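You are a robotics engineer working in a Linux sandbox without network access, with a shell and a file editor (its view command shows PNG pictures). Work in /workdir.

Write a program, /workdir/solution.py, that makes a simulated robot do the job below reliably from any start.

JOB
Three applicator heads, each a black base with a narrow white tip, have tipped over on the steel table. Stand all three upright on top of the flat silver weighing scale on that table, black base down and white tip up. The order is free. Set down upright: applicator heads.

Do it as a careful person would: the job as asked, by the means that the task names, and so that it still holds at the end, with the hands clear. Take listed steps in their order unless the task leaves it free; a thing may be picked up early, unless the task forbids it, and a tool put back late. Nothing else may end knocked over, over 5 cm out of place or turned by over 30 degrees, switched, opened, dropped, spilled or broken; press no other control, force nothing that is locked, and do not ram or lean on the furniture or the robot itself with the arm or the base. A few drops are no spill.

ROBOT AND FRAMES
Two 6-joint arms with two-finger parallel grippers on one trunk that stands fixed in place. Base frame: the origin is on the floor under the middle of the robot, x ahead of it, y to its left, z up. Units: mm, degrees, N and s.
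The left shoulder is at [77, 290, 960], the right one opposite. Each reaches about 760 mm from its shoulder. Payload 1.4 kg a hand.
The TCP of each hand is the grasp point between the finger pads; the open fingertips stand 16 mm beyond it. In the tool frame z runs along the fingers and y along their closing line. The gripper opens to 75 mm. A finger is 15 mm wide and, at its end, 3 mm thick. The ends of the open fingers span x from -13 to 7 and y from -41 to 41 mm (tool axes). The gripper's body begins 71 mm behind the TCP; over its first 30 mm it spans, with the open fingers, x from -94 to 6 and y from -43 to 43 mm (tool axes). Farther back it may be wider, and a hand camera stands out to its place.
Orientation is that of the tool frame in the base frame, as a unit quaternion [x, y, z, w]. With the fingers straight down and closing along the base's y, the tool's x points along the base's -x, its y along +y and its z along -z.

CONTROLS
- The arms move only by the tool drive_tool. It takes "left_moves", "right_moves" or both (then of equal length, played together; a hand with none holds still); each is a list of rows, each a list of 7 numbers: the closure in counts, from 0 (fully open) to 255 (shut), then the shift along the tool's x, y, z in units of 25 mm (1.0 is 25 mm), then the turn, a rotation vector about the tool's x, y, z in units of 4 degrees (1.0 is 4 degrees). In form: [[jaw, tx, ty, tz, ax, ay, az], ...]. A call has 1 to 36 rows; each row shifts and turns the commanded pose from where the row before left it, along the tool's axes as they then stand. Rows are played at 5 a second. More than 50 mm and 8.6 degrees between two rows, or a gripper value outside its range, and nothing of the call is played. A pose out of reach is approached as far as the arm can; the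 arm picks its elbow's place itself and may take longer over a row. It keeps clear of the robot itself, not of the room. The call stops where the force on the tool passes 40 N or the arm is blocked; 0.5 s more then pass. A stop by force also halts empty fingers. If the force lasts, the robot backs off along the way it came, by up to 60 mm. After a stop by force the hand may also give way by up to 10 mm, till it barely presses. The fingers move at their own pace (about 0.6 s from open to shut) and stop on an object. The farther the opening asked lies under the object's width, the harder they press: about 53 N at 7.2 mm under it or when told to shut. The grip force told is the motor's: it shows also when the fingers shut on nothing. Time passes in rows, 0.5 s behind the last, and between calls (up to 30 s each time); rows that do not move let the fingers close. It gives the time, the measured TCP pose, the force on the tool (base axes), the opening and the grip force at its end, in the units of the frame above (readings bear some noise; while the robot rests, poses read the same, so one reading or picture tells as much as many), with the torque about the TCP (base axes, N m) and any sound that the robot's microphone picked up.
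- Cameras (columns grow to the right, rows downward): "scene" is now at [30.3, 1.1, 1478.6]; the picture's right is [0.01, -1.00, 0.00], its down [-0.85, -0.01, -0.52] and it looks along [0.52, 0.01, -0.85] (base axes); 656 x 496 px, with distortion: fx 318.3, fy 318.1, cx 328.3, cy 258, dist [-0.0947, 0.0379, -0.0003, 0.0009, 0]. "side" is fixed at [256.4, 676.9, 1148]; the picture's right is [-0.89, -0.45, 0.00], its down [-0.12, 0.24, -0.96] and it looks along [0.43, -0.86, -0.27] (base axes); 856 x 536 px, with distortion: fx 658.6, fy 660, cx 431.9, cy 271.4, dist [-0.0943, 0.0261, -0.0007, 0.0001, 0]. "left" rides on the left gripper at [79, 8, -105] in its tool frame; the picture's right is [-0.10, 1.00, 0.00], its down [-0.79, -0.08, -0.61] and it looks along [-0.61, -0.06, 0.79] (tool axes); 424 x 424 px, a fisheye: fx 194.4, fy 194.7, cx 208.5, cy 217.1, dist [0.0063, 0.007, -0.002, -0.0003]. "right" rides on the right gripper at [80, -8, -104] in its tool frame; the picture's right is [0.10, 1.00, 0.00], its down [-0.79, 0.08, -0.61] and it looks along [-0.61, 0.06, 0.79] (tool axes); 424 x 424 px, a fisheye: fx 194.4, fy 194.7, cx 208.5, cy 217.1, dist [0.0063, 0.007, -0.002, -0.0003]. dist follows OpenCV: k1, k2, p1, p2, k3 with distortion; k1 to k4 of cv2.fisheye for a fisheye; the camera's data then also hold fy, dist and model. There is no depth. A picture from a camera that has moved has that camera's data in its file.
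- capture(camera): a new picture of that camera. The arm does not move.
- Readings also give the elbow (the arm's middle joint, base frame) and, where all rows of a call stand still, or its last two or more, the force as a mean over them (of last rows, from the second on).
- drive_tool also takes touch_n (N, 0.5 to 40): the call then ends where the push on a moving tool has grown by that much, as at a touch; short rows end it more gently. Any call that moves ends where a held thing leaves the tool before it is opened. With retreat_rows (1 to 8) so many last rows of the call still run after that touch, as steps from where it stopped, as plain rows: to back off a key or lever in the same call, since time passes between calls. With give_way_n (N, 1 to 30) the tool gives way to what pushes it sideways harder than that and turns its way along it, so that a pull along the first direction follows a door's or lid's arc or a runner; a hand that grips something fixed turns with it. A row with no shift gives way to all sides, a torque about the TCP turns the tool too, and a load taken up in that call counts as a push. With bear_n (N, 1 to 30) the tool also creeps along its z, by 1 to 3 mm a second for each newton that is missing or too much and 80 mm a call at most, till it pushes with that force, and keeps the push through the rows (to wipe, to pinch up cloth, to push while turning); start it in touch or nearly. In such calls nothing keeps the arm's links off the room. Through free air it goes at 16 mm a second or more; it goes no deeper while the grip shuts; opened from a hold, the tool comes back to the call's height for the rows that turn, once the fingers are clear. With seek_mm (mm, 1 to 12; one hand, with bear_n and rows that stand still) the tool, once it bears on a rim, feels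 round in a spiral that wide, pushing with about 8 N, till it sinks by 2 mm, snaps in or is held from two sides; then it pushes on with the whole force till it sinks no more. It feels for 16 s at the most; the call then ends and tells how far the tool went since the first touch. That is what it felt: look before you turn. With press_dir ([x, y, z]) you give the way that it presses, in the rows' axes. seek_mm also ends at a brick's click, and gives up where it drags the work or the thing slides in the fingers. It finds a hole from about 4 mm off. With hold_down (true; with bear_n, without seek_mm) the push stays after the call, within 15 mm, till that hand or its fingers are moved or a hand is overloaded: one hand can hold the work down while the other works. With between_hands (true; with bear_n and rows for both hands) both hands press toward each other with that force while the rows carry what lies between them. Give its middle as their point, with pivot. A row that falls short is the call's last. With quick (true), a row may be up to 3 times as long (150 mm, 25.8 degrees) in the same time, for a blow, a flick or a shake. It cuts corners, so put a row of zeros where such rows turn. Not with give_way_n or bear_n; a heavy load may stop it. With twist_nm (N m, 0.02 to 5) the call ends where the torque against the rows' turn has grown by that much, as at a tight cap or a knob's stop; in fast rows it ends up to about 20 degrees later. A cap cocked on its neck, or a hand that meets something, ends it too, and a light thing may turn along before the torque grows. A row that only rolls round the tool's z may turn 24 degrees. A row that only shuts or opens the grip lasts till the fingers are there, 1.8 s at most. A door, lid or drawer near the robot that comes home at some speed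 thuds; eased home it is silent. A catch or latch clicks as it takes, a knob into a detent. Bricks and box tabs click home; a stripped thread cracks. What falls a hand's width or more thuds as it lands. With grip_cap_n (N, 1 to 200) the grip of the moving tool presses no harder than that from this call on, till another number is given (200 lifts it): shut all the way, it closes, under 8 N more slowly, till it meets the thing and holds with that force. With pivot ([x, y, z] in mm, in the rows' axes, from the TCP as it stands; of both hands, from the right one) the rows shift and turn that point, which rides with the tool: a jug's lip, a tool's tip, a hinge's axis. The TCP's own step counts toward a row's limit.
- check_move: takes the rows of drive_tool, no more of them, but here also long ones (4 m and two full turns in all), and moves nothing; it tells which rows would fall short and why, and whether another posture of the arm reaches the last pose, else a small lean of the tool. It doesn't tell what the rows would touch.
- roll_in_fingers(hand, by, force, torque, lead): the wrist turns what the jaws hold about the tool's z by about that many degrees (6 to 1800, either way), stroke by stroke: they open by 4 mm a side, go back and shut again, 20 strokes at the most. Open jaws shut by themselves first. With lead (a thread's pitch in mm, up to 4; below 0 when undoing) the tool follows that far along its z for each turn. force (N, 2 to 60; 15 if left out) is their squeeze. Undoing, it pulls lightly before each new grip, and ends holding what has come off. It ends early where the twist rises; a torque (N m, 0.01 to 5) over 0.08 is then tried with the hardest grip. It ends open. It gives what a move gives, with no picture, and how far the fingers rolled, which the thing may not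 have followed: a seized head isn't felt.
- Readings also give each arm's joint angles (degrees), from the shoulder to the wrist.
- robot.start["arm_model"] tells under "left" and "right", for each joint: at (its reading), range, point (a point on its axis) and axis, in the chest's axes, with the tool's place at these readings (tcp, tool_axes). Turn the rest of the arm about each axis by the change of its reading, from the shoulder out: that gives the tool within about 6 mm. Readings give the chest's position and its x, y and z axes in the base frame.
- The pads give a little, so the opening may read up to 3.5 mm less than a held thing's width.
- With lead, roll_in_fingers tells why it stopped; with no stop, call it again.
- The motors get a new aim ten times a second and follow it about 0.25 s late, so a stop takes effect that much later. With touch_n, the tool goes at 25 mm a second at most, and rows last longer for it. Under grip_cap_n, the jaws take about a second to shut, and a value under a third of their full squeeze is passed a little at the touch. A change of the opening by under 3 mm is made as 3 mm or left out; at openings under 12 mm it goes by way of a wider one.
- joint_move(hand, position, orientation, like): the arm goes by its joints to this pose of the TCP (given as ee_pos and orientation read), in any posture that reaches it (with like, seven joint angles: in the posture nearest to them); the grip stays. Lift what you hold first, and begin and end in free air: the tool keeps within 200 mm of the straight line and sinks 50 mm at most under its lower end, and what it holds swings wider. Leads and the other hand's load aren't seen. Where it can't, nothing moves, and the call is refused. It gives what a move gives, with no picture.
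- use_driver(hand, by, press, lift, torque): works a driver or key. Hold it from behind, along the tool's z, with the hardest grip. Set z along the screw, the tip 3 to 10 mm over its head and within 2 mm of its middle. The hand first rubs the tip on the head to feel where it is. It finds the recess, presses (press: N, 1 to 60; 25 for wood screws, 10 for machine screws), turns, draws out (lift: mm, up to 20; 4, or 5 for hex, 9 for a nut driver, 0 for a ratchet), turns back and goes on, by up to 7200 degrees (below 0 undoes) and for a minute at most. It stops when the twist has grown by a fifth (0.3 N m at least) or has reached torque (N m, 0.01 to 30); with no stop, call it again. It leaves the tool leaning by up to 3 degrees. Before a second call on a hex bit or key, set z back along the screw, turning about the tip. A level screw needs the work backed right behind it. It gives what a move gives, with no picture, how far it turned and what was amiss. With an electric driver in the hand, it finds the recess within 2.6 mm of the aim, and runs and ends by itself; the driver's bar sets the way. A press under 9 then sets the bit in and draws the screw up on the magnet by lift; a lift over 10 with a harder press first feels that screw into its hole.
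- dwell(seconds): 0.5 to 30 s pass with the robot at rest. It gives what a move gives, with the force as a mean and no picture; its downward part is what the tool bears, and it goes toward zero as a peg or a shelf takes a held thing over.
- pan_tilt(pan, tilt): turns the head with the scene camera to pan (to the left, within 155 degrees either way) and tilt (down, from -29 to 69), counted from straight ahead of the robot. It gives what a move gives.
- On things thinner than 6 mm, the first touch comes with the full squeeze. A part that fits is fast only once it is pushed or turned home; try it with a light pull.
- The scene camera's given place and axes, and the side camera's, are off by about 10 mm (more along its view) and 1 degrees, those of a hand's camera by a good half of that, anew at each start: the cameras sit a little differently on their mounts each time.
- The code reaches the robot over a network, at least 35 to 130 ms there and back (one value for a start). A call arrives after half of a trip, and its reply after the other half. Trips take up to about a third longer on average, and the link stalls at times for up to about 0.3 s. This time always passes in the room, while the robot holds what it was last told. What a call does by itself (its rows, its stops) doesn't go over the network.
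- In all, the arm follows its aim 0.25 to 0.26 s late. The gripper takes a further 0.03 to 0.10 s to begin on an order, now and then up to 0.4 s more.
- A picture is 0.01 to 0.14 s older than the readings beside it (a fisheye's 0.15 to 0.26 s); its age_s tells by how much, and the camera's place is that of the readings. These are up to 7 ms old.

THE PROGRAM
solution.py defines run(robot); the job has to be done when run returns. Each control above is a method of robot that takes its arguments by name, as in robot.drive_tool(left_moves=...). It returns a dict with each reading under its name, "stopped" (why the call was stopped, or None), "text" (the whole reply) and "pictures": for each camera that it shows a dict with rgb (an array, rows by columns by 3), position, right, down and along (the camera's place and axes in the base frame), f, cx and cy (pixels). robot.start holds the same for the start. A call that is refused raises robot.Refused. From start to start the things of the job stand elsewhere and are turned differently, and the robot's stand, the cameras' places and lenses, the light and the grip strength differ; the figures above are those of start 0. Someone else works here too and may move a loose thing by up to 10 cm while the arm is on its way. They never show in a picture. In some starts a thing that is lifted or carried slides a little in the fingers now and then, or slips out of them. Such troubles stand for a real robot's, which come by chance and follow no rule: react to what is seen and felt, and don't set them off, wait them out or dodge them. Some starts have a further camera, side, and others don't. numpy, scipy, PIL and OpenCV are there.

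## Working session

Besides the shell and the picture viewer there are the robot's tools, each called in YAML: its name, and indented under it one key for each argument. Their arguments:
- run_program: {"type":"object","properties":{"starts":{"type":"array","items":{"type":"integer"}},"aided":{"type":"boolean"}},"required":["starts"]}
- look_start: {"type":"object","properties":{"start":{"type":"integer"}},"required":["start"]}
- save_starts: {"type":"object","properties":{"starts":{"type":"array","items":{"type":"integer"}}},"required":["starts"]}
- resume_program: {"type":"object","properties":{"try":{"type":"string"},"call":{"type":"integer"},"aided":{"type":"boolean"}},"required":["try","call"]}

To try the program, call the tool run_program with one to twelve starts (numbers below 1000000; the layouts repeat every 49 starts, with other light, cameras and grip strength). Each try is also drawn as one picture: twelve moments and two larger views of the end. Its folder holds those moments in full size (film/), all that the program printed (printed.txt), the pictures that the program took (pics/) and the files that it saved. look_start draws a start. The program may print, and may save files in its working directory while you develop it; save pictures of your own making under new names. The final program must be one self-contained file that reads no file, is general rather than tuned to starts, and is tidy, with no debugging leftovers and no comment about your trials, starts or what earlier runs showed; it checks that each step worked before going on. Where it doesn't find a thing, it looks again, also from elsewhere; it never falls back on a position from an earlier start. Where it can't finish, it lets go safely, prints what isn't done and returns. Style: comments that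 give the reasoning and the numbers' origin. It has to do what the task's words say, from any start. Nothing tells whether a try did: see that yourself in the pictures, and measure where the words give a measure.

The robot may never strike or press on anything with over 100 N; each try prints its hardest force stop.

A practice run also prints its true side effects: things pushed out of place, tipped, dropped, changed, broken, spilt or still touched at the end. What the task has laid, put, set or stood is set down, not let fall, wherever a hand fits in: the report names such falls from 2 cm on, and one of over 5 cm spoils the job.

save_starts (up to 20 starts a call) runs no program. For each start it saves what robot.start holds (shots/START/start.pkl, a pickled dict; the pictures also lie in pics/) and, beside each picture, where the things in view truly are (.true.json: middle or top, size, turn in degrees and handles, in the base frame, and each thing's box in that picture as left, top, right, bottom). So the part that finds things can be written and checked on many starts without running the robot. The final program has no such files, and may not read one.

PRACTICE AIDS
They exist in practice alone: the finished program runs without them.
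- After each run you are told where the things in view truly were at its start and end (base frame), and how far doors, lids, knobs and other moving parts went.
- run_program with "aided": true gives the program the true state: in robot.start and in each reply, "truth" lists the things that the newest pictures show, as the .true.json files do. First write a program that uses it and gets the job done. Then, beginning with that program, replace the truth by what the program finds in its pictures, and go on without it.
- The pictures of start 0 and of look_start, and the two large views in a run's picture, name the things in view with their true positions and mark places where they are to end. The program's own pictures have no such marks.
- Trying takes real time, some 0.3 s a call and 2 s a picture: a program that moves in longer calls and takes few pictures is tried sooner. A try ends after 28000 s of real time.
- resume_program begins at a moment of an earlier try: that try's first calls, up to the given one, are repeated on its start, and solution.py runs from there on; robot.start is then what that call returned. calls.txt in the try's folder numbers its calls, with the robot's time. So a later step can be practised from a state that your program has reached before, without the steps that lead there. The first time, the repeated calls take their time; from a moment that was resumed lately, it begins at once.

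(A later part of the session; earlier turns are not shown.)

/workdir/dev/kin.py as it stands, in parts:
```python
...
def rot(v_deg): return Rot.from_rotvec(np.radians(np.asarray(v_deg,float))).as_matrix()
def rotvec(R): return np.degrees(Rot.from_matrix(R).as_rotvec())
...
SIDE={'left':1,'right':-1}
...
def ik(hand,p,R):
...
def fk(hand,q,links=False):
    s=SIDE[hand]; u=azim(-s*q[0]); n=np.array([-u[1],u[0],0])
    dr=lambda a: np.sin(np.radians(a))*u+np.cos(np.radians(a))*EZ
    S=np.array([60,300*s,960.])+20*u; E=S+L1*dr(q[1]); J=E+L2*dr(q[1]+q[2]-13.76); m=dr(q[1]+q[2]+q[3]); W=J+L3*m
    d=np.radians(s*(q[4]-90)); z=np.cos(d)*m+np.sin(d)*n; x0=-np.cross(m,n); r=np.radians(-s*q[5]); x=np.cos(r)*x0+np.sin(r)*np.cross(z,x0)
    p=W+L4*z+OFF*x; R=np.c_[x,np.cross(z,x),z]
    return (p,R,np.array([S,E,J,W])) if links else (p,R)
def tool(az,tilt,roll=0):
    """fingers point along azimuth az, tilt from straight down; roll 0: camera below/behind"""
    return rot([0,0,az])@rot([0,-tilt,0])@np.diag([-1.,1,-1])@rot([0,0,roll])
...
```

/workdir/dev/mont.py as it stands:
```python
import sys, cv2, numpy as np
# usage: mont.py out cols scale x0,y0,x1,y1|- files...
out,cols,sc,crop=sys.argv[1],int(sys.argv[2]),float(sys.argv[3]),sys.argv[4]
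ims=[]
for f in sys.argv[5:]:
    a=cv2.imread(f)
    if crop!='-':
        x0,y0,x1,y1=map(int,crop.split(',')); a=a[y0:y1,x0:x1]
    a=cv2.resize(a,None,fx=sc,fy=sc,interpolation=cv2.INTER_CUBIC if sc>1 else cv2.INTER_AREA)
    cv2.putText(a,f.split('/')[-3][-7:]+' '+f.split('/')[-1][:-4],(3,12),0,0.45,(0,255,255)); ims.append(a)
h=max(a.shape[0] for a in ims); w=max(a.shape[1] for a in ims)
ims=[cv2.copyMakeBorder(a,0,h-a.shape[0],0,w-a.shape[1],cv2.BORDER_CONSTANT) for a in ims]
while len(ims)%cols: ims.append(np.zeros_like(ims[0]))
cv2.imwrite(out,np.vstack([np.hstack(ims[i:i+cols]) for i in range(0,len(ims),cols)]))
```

View /tmp/m.png

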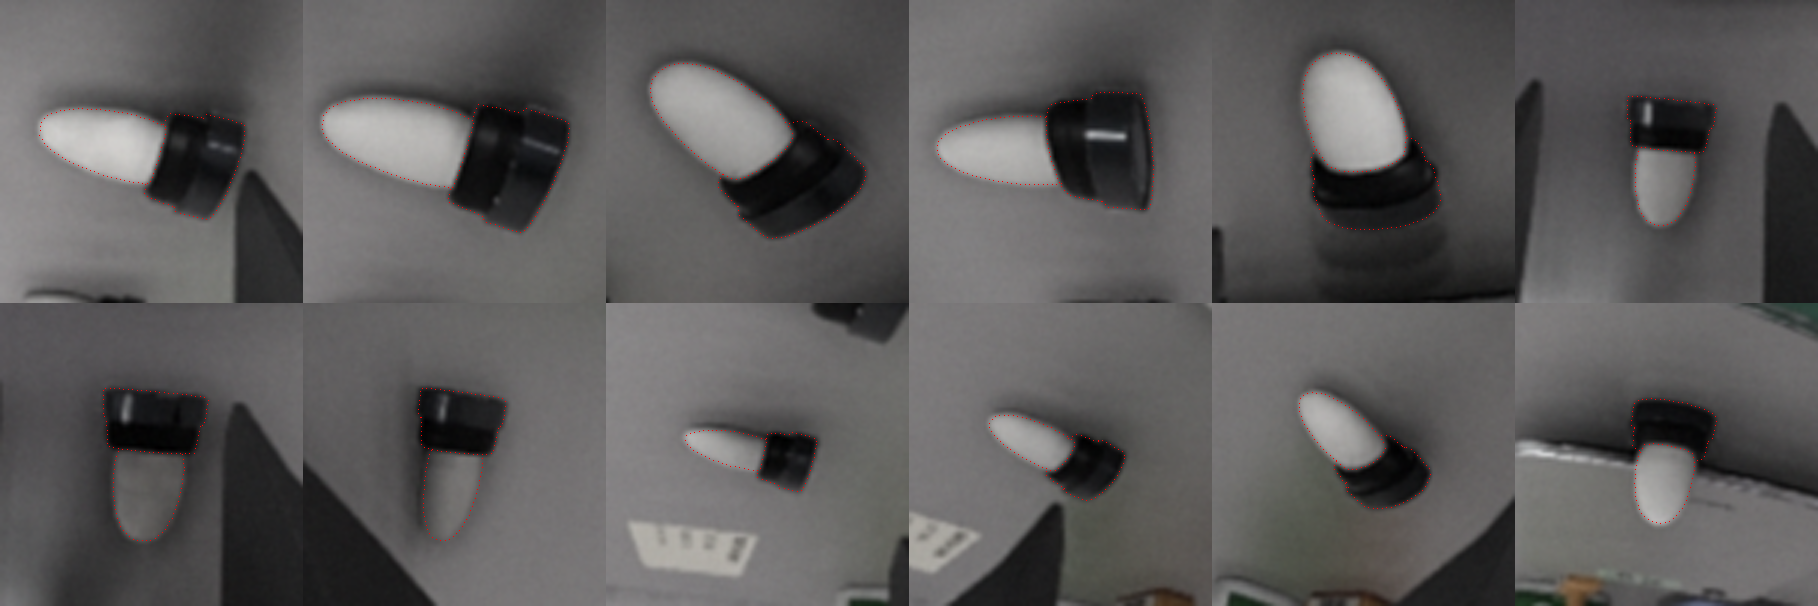

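```bash
cd /workdir/dev; cat > mot2.py <<'E'
np.set_printoptions(precision=1,suppress=True,linewidth=220)
def jaw_for(w): return float(np.clip(255*(1-w/75.0),0,255))
FRIC=np.array([0.15,0.9,0.7,0.55,0.4,0.33])
class Arm:
    def __init__(s,robot,hand):
        s.robot,s.hand=robot,hand; s.read(robot.start); s.cp,s.cR=s.p.copy(),s.R.copy(); s.jaw=0.0
        s.up,s.dn=FRIC.copy(),-FRIC.copy()
    def read(s,r):
        h=s.hand; s.r=r; s.p=np.array(r[h+'_ee_pos'],float); s.R=Rot.from_quat(r[h+'_orientation']).as_matrix()
        s.F=np.array(r[h+'_contact_force']); s.w=r[h+'_grip_width']; s.q=ik(h,s.p,s.R)[0]
    def play(s,poses,jaw=None,tag='',**kw):
        if jaw is not None: s.jaw=jaw
        for i in range(0,len(poses),36):
            rows=[]
            for p,R in poses[i:i+36]:
                rows.append([s.jaw,*map(float,s.cR.T@(p-s.cp)/25),*map(float,rotvec(s.cR.T@R)/4)]); s.cp,s.cR=p,R
            r=s.robot.drive_tool(**{s.hand+'_moves':rows},**kw); s.read(r)
            if r['stopped']: print(r['text'])
        return r
    def follow(s,qs,learn=False,tag='',**kw):
        lead=ik(s.hand,s.cp,s.cR)[0]-s.q; q0=prev=s.q; poses=[]
        for q in qs:
            dq=q-prev; prev=q
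            lead=lead+np.clip(abs(dq)/0.08,0,1)*(np.where(dq>0,s.up,s.dn)-lead); poses.append(fk(s.hand,q+lead))
        s.play(poses,**kw); p,R=fk(s.hand,qs[-1]); real=qs[-1]+lead-s.q
        print(f"{tag:7s} t={s.r['t']:.0f} dq",qs[-1]-q0,'lead',np.array2string(real,precision=2),'err',s.p-p,rotvec(s.R@R.T),'F',s.F,'w',s.w)
        if learn:
            mv=s.q-q0
            s.up=np.where(mv>0.4,0.4*s.up+0.6*real,s.up); s.dn=np.where(mv<-0.4,0.4*s.dn+0.6*real,s.dn)
    def line(s,p,R,step=10,turn=6,**kw):
        p=np.asarray(p,float); v=rotvec(R@s.R.T)
        n=int(max(2,np.ceil(1.3*np.linalg.norm(p-s.p)/step),np.ceil(1.3*np.linalg.norm(v)/turn)))
        f=np.arange(1,n+1)/n; f=0.4*f+0.6*np.sin(f*np.pi/2)
        s.follow([ik(s.hand,s.p+(p-s.p)*k,rot(v*k)@s.R)[0] for k in f],**kw)
    def swing(s,p,R,step=25,turn=6,**kw):
        q0=s.q; q1,D=ik(s.hand,np.asarray(p,float),R); print('swing',q1,round(D))
        for n in range(2,200):
            f=np.arange(n+1)/n; f=0.6*f+0.4*(1-np.cos(f*np.pi))/2
            qs=[q0+(q1-q0)*k for k in f]; ps=[fk(s.hand,q) for q in qs]
            if all(np.linalg.norm(a[0]-b[0])<step and np.linalg.norm(rotvec(a[1].T@b[1]))<turn for a,b in zip(ps,ps[1:])): break
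        s.follow(qs[1:],**kw)
    def hold(s,n=3,**kw): return s.play([(s.cp,s.cR)]*n,**kw)
def heads(r): return [(t['centre'],t['yaw'],t['tilt']) for t in r.get('truth',[]) if t['name']=='applicator head']
SN=[]
def snap(robot,A,cam=None):
    r=robot.capture(camera=cam or A.hand); SN.append(dict(cam=cam or A.hand,pic=r['pictures'][cam or A.hand],p=A.p,R=A.R,w=A.w,truth=r.get('truth')))
    import pickle; pickle.dump(SN,open('snaps.pkl','wb')); return r
E
cat > e3.py <<'E'
def run(robot):
    L,A=Arm(robot,'left'),Arm(robot,'right')
    L.swing([260,465,1000],tool(0,0),tag='park'); A.swing([260,-465,1000],tool(0,0),tag='park')
    robot.pan_tilt(pan=0,tilt=48); r=snap(robot,A,'scene'); print(heads(r))
    E=np.array([0,0,16.])
    for arm,roll,az,sel in ((A,-85,8,lambda h:h[0][0]+(h[0][1]>0)*999),(A,-85,12,lambda h:-h[0][0]+(h[0][1]>0)*999),(L,-85,-5,lambda h:-h[0][1])):
        h=min(heads(r),key=sel); c=np.array(h[0]); print('target',h)
        R=tool(az,57,roll); top=np.array([c[0]+7,c[1]+13,817.])-R@E
        arm.swing(top+[-15,0,50],R,jaw=255,grip_cap_n=10,tag='over'); r=snap(robot,arm)
        arm.line(top+[0,0,20],R,tag='down',learn=True); arm.line(top+[0,0,8],R,tag='down',learn=True); snap(robot,arm)
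        arm.line(top+[0,0,-8],R,tag='press'); r=snap(robot,arm); print(heads(r))
        d=np.array([-30,0,0.]) if c[0]>660 or c[1]>0 else np.array([-35,-12,0.])
        for k in (1,2,3 if c[0]>660 else 2.5):
            arm.line(top+[0,0,-8]+k*d,R,step=6,tag='drag'); r=snap(robot,arm); print(heads(r))
        arm.line(arm.p+[0,0,50],R,tag='up',learn=True); r=snap(robot,arm,'scene'); print(heads(r))
        arm.swing([260,465*SIDE[arm.hand],1000],tool(0,0),jaw=0,tag='park'); r=snap(robot,arm,'scene'); print(heads(r))
E
cat kin.py mot2.py e3.py > ../solution.py; python3 -c "
from kin import *
for roll in (-85,85):
  R=tool(12,57,roll); print(R[:,0], ik('right',np.array([757,-70,817.])-R@[0,0,16],R))"
```

```text
[ 0.1606894  -0.98429469 -0.07309496] (array([ 24.13466311,  81.61003038,  30.84392452,  11.14012244,
       100.15414421, -78.32078869]), np.float64(510.5758200518248))
[-0.25355164  0.96455621 -0.07309496] (array([15.52139886, 75.09581455, 44.3249199 ,  3.62874425, 92.95274151,
       86.91959122]), np.float64(498.0522259407417))
```

run_program:
  starts: [14]
  aided: true

```text
start 14: the program ran to its end; ended at 87 s after 55 calls; force stops 0; side effects: none; picture: runs/006_start14/film.png
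truly, at the start (base frame, mm): applicator head middle [650.0, -82.0, 807.0], turned 0.0 degrees; parts scale middle [661.0, 99.0, 809.0], turned 98.0 degrees; applicator head middle [680.0, 238.0, 807.0], turned 0.0 degrees; applicator head middle [750.0, -82.0, 807.0], turned 0.0 degrees
truly, at the end (base frame, mm): applicator head middle [634.0, -90.0, 807.0], turned 4.0 degrees; parts scale middle [661.0, 99.0, 809.0], turned 98.0 degrees; applicator head middle [609.0, 231.0, 807.0], turned 29.0 degrees; applicator head middle [752.0, -82.0, 807.0], turned 0.0 degrees
truly, parts that move: parts scale tare button slides from 0 (shut) to 2 (open) mm: -0 at the start, -0 to -0 on the way, -0 at the end; spray bottle trigger turns from 0 (shut) to 20 (open) degrees: -0 at the start, -0 to -0 on the way, -0 at the end
([752.0, -82.0, 807.0], 0.0, 99)]
swing [-34.    5.1  94.8  80.1  90.  -34. ] 393
park    t=61 dq [-62.3 -47.4  16.1  87.1 -13.7  42. ] lead [-0.45 -0.64  0.67  0.22 -0.33  0.23] err [0.9 0.6 4.2] [-0.5 -0.3  0.2] F [ 3.3 -1.3  1.3] w 74.6
[([634.0, -90.0, 807.0], 4.0, 99), ([680.0, 238.0, 807.0], 0.0, 99), ([752.0, -82.0, 807.0], 0.0, 99)]
target ([680.0, 238.0, 807.0], 0.0, 99)
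swing [ -1.   42.3  96.6 -15.8  84.9  81.7] 387
over    t=67 dq [ 32.9  37.7   1.7 -95.6  -5.5 115.9] lead [ 0.08  0.7  -0.02 -0.64 -0.33  0.39] err [-4.2 -1.  -7.3] [-0.   1.  -0.2] F [-1.6  0.8  2. ] w 1.0
down    t=68 dq [-0.   6.4 -4.9 -2.5  0.1  0.1] lead [-0.04  0.73 -0.35 -0.43 -0.04  0.15] err [2.  0.4 1. ] [-0.  -0.3  0.3] F [-6.7 -0.2  2.5] w 1.0
down    t=69 dq [-0.   1.5  0.5 -1.7 -0.3 -0.2] lead [-0.1   1.15  0.55  0.44 -0.15 -0.25] err [ 1.9 -0.9  5.9] [-0.  -1.1 -0.3] F [ 0.6 -0.2  2.1] w 0.9
press   t=70 dq [-0.   2.7 -0.2 -1.4  0.2  0.1] lead [-0.04  1.7   0.2   1.93  0.42 -0.29] err [ 9.4  0.8 18.4] [-0.3 -3.2  0.3] F [-5.1 -0.5  3.5] w 0.9
[([634.0, -90.0, 807.0], 4.0, 99), ([683.0, 238.0, 808.0], 4.0, 97), ([752.0, -82.0, 807.0], 0.0, 99)]
drag    t=73 dq [ 0.  -4.  10.6 -3.4 -0.  -0.5] lead [-0.02  0.03  0.93  2.89  0.09 -0.24] err [10.2  0.5 21. ] [ 0.2 -4.1  0. ] F [ 4.1 -0.2  0.6] w 0.9
[([634.0, -90.0, 807.0], 4.0, 99), ([659.0, 237.0, 807.0], 8.0, 98), ([752.0, -82.0, 807.0], 0.0, 99)]
drag    t=76 dq [-0.1 -3.3  9.5 -2.1 -0.1  0. ] lead [-0.03 -0.06  0.93  3.21  0.24 -0.27] err [10.5 -0.5 21.2] [-0.4 -4.3 -0.2] F [ 4.5  0.5 -0.2] w 0.9
[([634.0, -90.0, 807.0], 4.0, 99), ([635.0, 234.0, 807.0], 18.0, 98), ([752.0, -82.0, 807.0], 0.0, 99)]
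drag    t=79 dq [-0.  -3.1  8.9 -1.5  0.4 -0.3] lead [-0.11  0.2   0.98  2.82  0.21 -0.44] err [11.   0.3 21.5] [ 0.1 -4.2  0.2] F [ 3.  -0.8 -1.1] w 0.9
[([634.0, -90.0, 807.0], 4.0, 99), ([610.0, 232.0, 809.0], 29.0, 90), ([752.0, -82.0, 807.0], 0.0, 99)]
up      t=81 dq [-0.1 -9.3 -4.4 18.  -0.2 -0.1] lead [-0.13 -0.78 -0.55  0.49 -0.02 -0.13] err [-0.6 -0.6  0.4] [ 0.1 -0.  -0.3] F [-0.7 -0.2 -3.2] w 1.0
[([634.0, -90.0, 807.0], 4.0, 99), ([609.0, 231.0, 807.0], 29.0, 99), ([752.0, -82.0, 807.0], 0.0, 99)]
swing [-34.    5.1  94.8  80.1  90.  -34. ] 393
park    t=86 dq [ -32.8  -24.4  -20.7  101.9    5.4 -115.4] lead [-0.1  -0.52 -0.17  0.32  0.31  0.06] err [0.  0.9 2.8] [ 0.3 -0.3 -0.3] F [ 0.4  0.  -2.7] w 75.0
[([634.0, -90.0, 807.0], 4.0, 99), ([609.0, 231.0, 807.0], 29.0, 99), ([752.0, -82.0, 807.0], 0.0, 99)]
```

```bash
cd /workdir/dev; head -38 ../runs/006_start14/printed.txt | sed 's/  */ /g; s/\[ /[/g; s/\.0\([],)]\)/\1/g' | cut -c1-170; P=../runs/006_start14/pics; python3 mont.py /tmp/m.png 6 1.0 70,30,370,280 $(ls $P/*_right.png $P/*_left.png | grep -v -e 000_)
```

```text
swing [-34. 5.1 94.8 80.1 90. -34. ] 393
park t=4 dq [-58.4 -0.3 7.4 -6.9 0.4 -58.5] lead [-0.19 -0.47 0.55 -0.25 -0.04 -0.13] err [-0.3 1.3 1.2] [0.7 -0.2 -0.2] F [5.1 2.6 3.2] w 75.0
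swing [-34. 5.1 94.8 80.1 90. -34. ] 393
park t=5 dq [-4.5 -0.3 2.7 -2.1 -0.4 -4.8] lead [-0.39 -0.42 0.31 -0.26 -0.56 -0.57] err [-0.1 1. 0.4] [-0.3 -0.2 -0. ] F [2.6 -1.2 0.7] w 75.0
[([650, -82, 807], 0, 99), ([680, 238, 807], 0, 99), ([750, -82, 807], 0, 99)]
target ([650, -82, 807], 0, 99)
swing [30.8 48.1 85.2 -8.1 108.9 -72.1] 419
over t=13 dq [64.5 43.5 -10. -87.9 18.8 -38.4] lead [0.19 0.94 -0.64 -0.51 0.45 -0.61] err [0.4 -0. 0.7] [0.3 -0.1 -0.2] F [-7.1 -5.3 1.6] w 0.0
down t=15 dq [-0.8 6.2 -3.9 -2.3 -0.7 -0.8] lead [-0.18 0.84 -0.86 0.15 -0.09 -0.28] err [0.6 1.6 0.2] [0.4 -0.3 0.3] F [-6.8 -3.3 -0.7] w 0.0
down t=16 dq [-0. 1.5 0. -1. 0.3 0. ] lead [-0.12 0.94 -0.39 -0.19 0.41 0.02] err [0.1 -0.6 0.4] [-0. 0. -0.1] F [-4.9 -2.1 2.4] w 0.0
press t=17 dq [0.1 2.2 -0. -2.2 0. 0. ] lead [0.03 1.49 0.03 0.19 0.15 0.12] err [3.6 1.4 10. ] [0.5 -1.2 -0.2] F [1.7 1.1 2.6] w 0.0
[([652, -81, 809], 0, 92), ([680, 238, 807], 0, 99), ([750, -82, 807], 0, 99)]
drag t=20 dq [0.8 -5.8 13.7 -6.4 0.4 0.6] lead [0.19 -0.83 0.04 -0.13 0.45 0.45] err [-2.6 -1.9 -3.2] [-0.4 0.5 0.1] F [4.3 1.9 -2.1] w 0.0
[([651, -83, 807], -1, 99), ([680, 238, 807], 0, 99), ([750, -82, 807], 0, 99)]
drag t=22 dq [1. -5.4 11. -5.9 0.9 0.7] lead [0.26 -0.84 0.52 -1.01 0.61 0.61] err [-2. -1.9 -3. ] [-0.6 0.9 0.2] F [3.6 1.4 -2.1] w 0.0
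[([651, -83, 807], -1, 99), ([680, 238, 807], 0, 99), ([750, -82, 807], 0, 99)]
drag t=24 dq [0.7 -2.5 5.2 -3.6 0.7 0.6] lead [0.26 -0.77 0.31 -0.88 0.62 0.61] err [-2.6 -2.3 -3.1] [-0.6 0.9 0.2] F [3.3 1.2 -2.6] w 0.0
[([651, -83, 807], -1, 99), ([680, 238, 807], 0, 99), ([750, -82, 807], 0, 99)]
up t=26 dq [0. -8. -0.1 7.1 0.2 0.2] lead [0.24 -0.84 -0.51 0.52 0.21 0.31] err [1.4 0.1 2.4] [0.1 -0.3 -0.2] F [2.2 0.4 -3.1] w 0.0
[([651, -83, 807], -1, 99), ([680, 238, 807], 0, 99), ([750, -82, 807], 0, 99)]
swing [-34. 5.1 94.8 80.1 90. -34. ] 393
park t=32 dq [-66.2 -30.2 -17. 102. -20.4 37.2] lead [-0.14 -0.75 -0.01 0.06 -0.21 0.35] err [0.7 -0.6 3.7] [-0.2 -0.3 0. ] F [2.6 -1.5 -0.5] w 74.6
[([651, -83, 807], -1, 99), ([680, 238, 807], 0, 99), ([750, -82, 807], 0, 99)]
target ([750, -82, 807], 0, 99)
swing [24.8 70.1 42.7 10.9 100.7 -77.9] 500
over t=40 dq [58.9 65.1 -51.3 -69.7 10.7 -43.9] lead [0.14 1.01 -1.11 -0.22 0.26 -0.27] err [-0.9 -0.7 -1.3] [-0.2 0.2 -0.1] F [-7.6 -3.6 1.4] w 0.0
down t=42 dq [-0.6 10. -13.4 3.1 -0.6 -0.3] lead [-0.1 0.68 -1.08 1.04 -0.09 -0.38] err [0.1 -0.5 -3.5] [0.1 0.1 -0. ] F [8.5 5.2 -2.3] w 0.0
down t=43 dq [0.1 0.9 0.2 -1.1 0.1 -0.1] lead [0.03 1.03 -0.4 0.24 0.37 -0.13] err [-1.7 -0.3 -3.9] [-0.3 0.4 0.1] F [-3.2 -2.1 3.6] w 0.0
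press t=44 dq [-0. 2. -1.1 -1.4 -0. 0.2] lead [-0.08 0.51 1.56 -0.92 0.18 0.34] err [3.6 1.9 11.1] [0.4 -1. -0. ] F [-7.2 -3.4 3.1] w 0.0
[([651, -83, 807], -1, 99), ([680, 238, 807], 0, 99), ([753, -81, 810], -1, 91)]
drag t=47 dq [1.2 -12.3 27. -13.4 0.9 0.7] lead [0.14 -1.16 0.51 -0.33 0.18 0.42] err [0.2 -0.5 -1.1] [-0.3 0.1 -0.1] F [8.1 2.9 -1.3] w 0.0
[([651, -83, 807], -1, 99), ([680, 238, 807], 0, 99), ([752, -82, 807], 0, 99)]
drag t=49 dq [1.4 -7.4 15.1 -7.8 0.9 0.9] lead [0.23 -1.15 0.56 -0.36 0.4 0.75] err [1. -0.6 -0.7] [-0.4 0.1 0.2] F [6.9 3.1 -1.5] w 0.0
[([649, -84, 807], 0, 99), ([680, 238, 807], 0, 99), ([752, -82, 807], 0, 99)]
drag t=51 dq [1.6 -5.9 12.1 -6.2 1.3 1.3] lead [0.21 -1.02 0.66 -0.3 0.39 0.8 ] err [2. 0.2 1.7] [-0.3 -0.2 0.2] F [4.9 1.7 -2.8] w 0.0
[([634, -90, 807], 4, 99), ([680, 238, 807], 0, 99), ([752, -82, 807], 0, 99)]
up t=53 dq [-0. -6.2 -1. 7.3 -0.1 0.4] lead [0.06 -1.08 -0.62 0.55 -0.06 0.4 ] err [0.3 0.5 -0.7] [-0.2 0.1 0. ] F [-3.4 -2.9 -2.7] w 0.0
[([634, -90, 807], 4, 99), ([680, 238, 807], 0, 99), ([752, -82, 807], 0, 99)]
```

View /tmp/m.png

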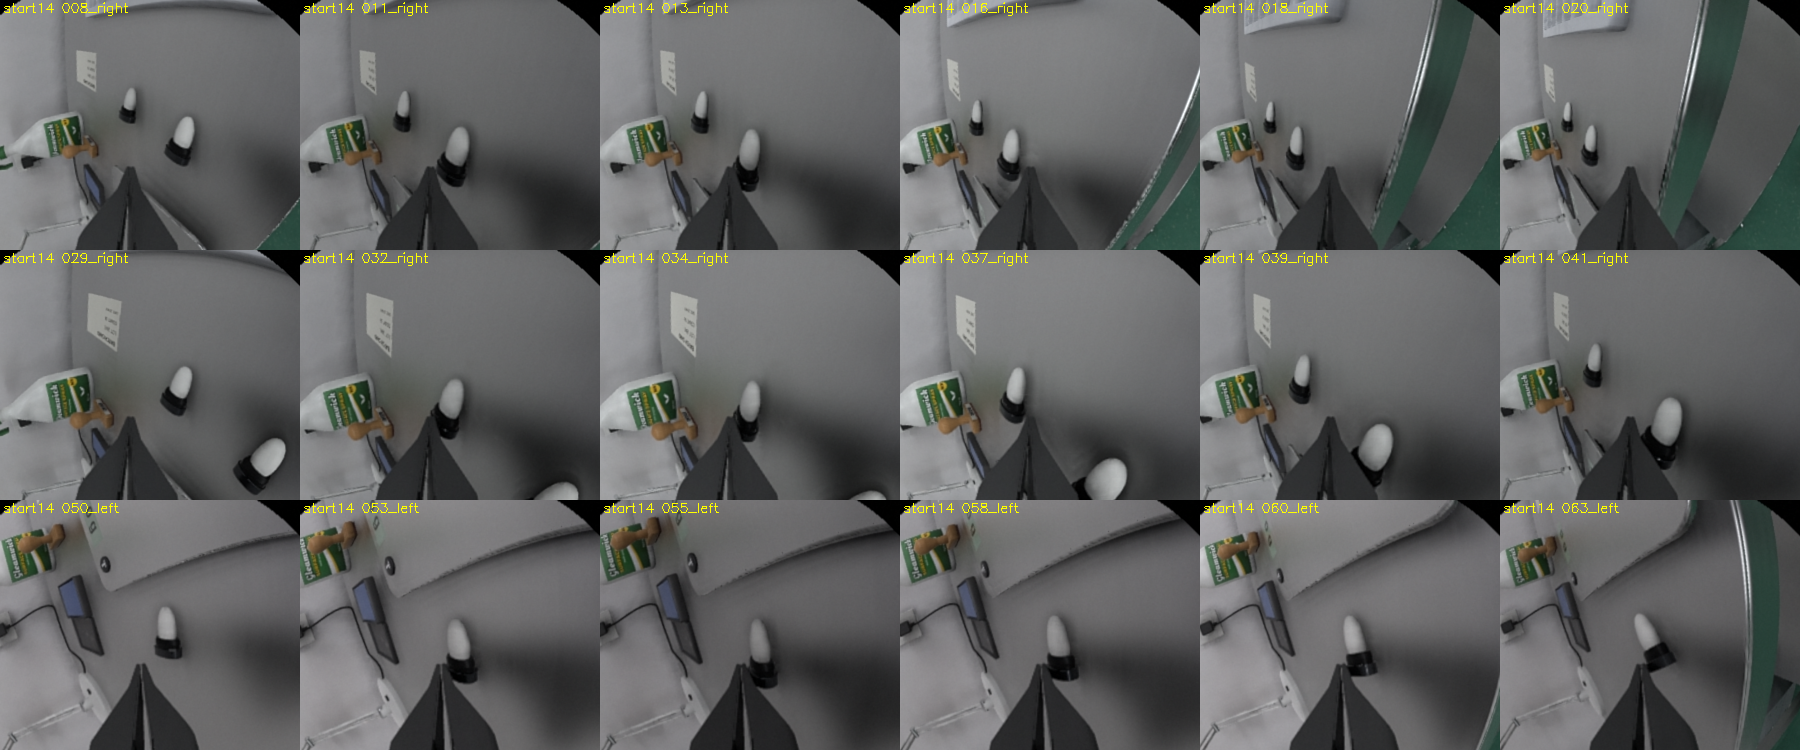

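```bash
cd /workdir; ls; ls dev runs; nproc; free -g; cat dev/kin.py
```

```text
dev
pics
runs
shots
solution.py
start0
dev:
e1.py
e2.py
e3.py
finger.pkl
fitfinger.py
fithead.py
kin.py
mont.py
mot.py
mot2.py
vis0.py

runs:
004_start0
005_start0
006_start14
2
               total        used        free      shared  buff/cache   available
Mem:               3           0           3           0           0           3
Swap:              0           0           0
import numpy as np, cv2, time
from scipy.spatial.transform import Rotation as Rot
EZ=np.array([0,0,1.0])
def rot(v_deg): return Rot.from_rotvec(np.radians(np.asarray(v_deg,float))).as_matrix()
def rotvec(R): return np.degrees(Rot.from_matrix(R).as_rotvec())
def unit(v): v=np.asarray(v,float); return v/np.linalg.norm(v)
def azim(d): return np.array([np.cos(np.radians(d)),np.sin(np.radians(d)),0])
SIDE={'left':1,'right':-1}
L1,L2,L3,L4,OFF=264.0,252.3,74.0,166.1,44.6
LO=np.array([-148,-88,2,-88,2,-118.]); HI=np.array([173,118,175,88,178,118.])
def ik(hand,p,R):
    s=SIDE[hand]; x,y,z=R.T
    W=p-L4*z-OFF*x-np.array([60,300*s,960.])
    psi=np.arctan2(W[1],W[0]); u=np.array([np.cos(psi),np.sin(psi),0]); n=np.array([-u[1],u[0],0])
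    d=np.arcsin(np.clip(z@n,-1,1)); m=unit(z-(z@n)*n)
    A=np.degrees(np.arctan2(m@u,m[2]))%360
    J=W-L3*m; r=J@u-20; h=J[2]; D=np.hypot(r,h)
    c=np.clip((D*D-L1*L1-L2*L2)/(2*L1*L2),-1,1); b=np.arccos(c)
    q2=np.degrees(np.arctan2(r,h)-np.arctan2(L2*np.sin(b),L1+L2*np.cos(b))); q4=np.degrees(b)+13.76
    x0=-np.cross(m,n); roll=np.degrees(np.arctan2(np.cross(x0,x)@z,x0@x))
    return np.array([-s*np.degrees(psi),q2,q4,A-q2-q4,90+s*np.degrees(d),-s*roll]),D
def fk(hand,q,links=False):
    s=SIDE[hand]; u=azim(-s*q[0]); n=np.array([-u[1],u[0],0])
    dr=lambda a: np.sin(np.radians(a))*u+np.cos(np.radians(a))*EZ
    S=np.array([60,300*s,960.])+20*u; E=S+L1*dr(q[1]); J=E+L2*dr(q[1]+q[2]-13.76); m=dr(q[1]+q[2]+q[3]); W=J+L3*m
    d=np.radians(s*(q[4]-90)); z=np.cos(d)*m+np.sin(d)*n; x0=-np.cross(m,n); r=np.radians(-s*q[5]); x=np.cos(r)*x0+np.sin(r)*np.cross(z,x0)
    p=W+L4*z+OFF*x; R=np.c_[x,np.cross(z,x),z]
    return (p,R,np.array([S,E,J,W])) if links else (p,R)
def tool(az,tilt,roll=0):
    """fingers point along azimuth az, tilt from straight down; roll 0: camera below/behind"""
    return rot([0,0,az])@rot([0,-tilt,0])@np.diag([-1.,1,-1])@rot([0,0,roll])
class Cam:
    def __init__(s,pic):
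        s.p=np.array(pic['position'],float); M=np.c_[pic['right'],pic['down'],pic['along']]
        U,_,V=np.linalg.svd(M); s.R=U@V
        s.f=np.array([pic['f'],pic.get('fy',pic['f'])]); s.c=np.array([pic['cx'],pic['cy']]); s.k=np.array(pic['dist'],float); s.fish=pic['model']=='fisheye'
        s.rgb=pic.get('rgb')
    def proj_cam(s,X):
        X=np.asarray(X,float); k=s.k
        if s.fish:
            r=np.hypot(X[...,0],X[...,1])+1e-9; t=np.arctan2(r,X[...,2]); t2=t*t
            g=t*(1+t2*(k[0]+t2*(k[1]+t2*(k[2]+t2*k[3]))))/r
            return X[...,:2]*g[...,None]*s.f+s.c
        z=np.maximum(X[...,2],1e-3); x=X[...,0]/z; y=X[...,1]/z; r2=np.minimum(x*x+y*y,9); g=1+r2*(k[0]+r2*(k[1]+r2*k[4]))
        return np.stack([x*g+2*k[2]*x*y+k[3]*(r2+2*x*x),y*g+k[2]*(r2+2*y*y)+2*k[3]*x*y],-1)*s.f+s.c
    def proj(s,P): return s.proj_cam((np.asarray(P,float)-s.p)@s.R)
    def ray_cam(s,uv):
        m=(np.asarray(uv,float)-s.c)/s.f; k=s.k
        if s.fish:
            d=np.linalg.norm(m,axis=-1)+1e-9; t=d.copy()
            for _ in range(8): t2=t*t; t=d/(1+t2*(k[0]+t2*(k[1]+t2*(k[2]+t2*k[3]))))
            return np.concatenate([m*(np.sin(t)/d)[...,None],np.cos(t)[...,None]],-1)
        x=m.copy()
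        for _ in range(12):
            X=np.concatenate([x,np.ones_like(x[...,:1])],-1); x=x+m-(s.proj_cam(X)-s.c)/s.f
        X=np.concatenate([x,np.ones_like(x[...,:1])],-1)
        return X/np.linalg.norm(X,axis=-1,keepdims=True)
    def ray(s,uv): return s.ray_cam(uv)@s.R.T
    def on_plane(s,uv,z):
        d=s.ray(uv); return s.p+d*((z-s.p[2])/d[...,2])[...,None]
```

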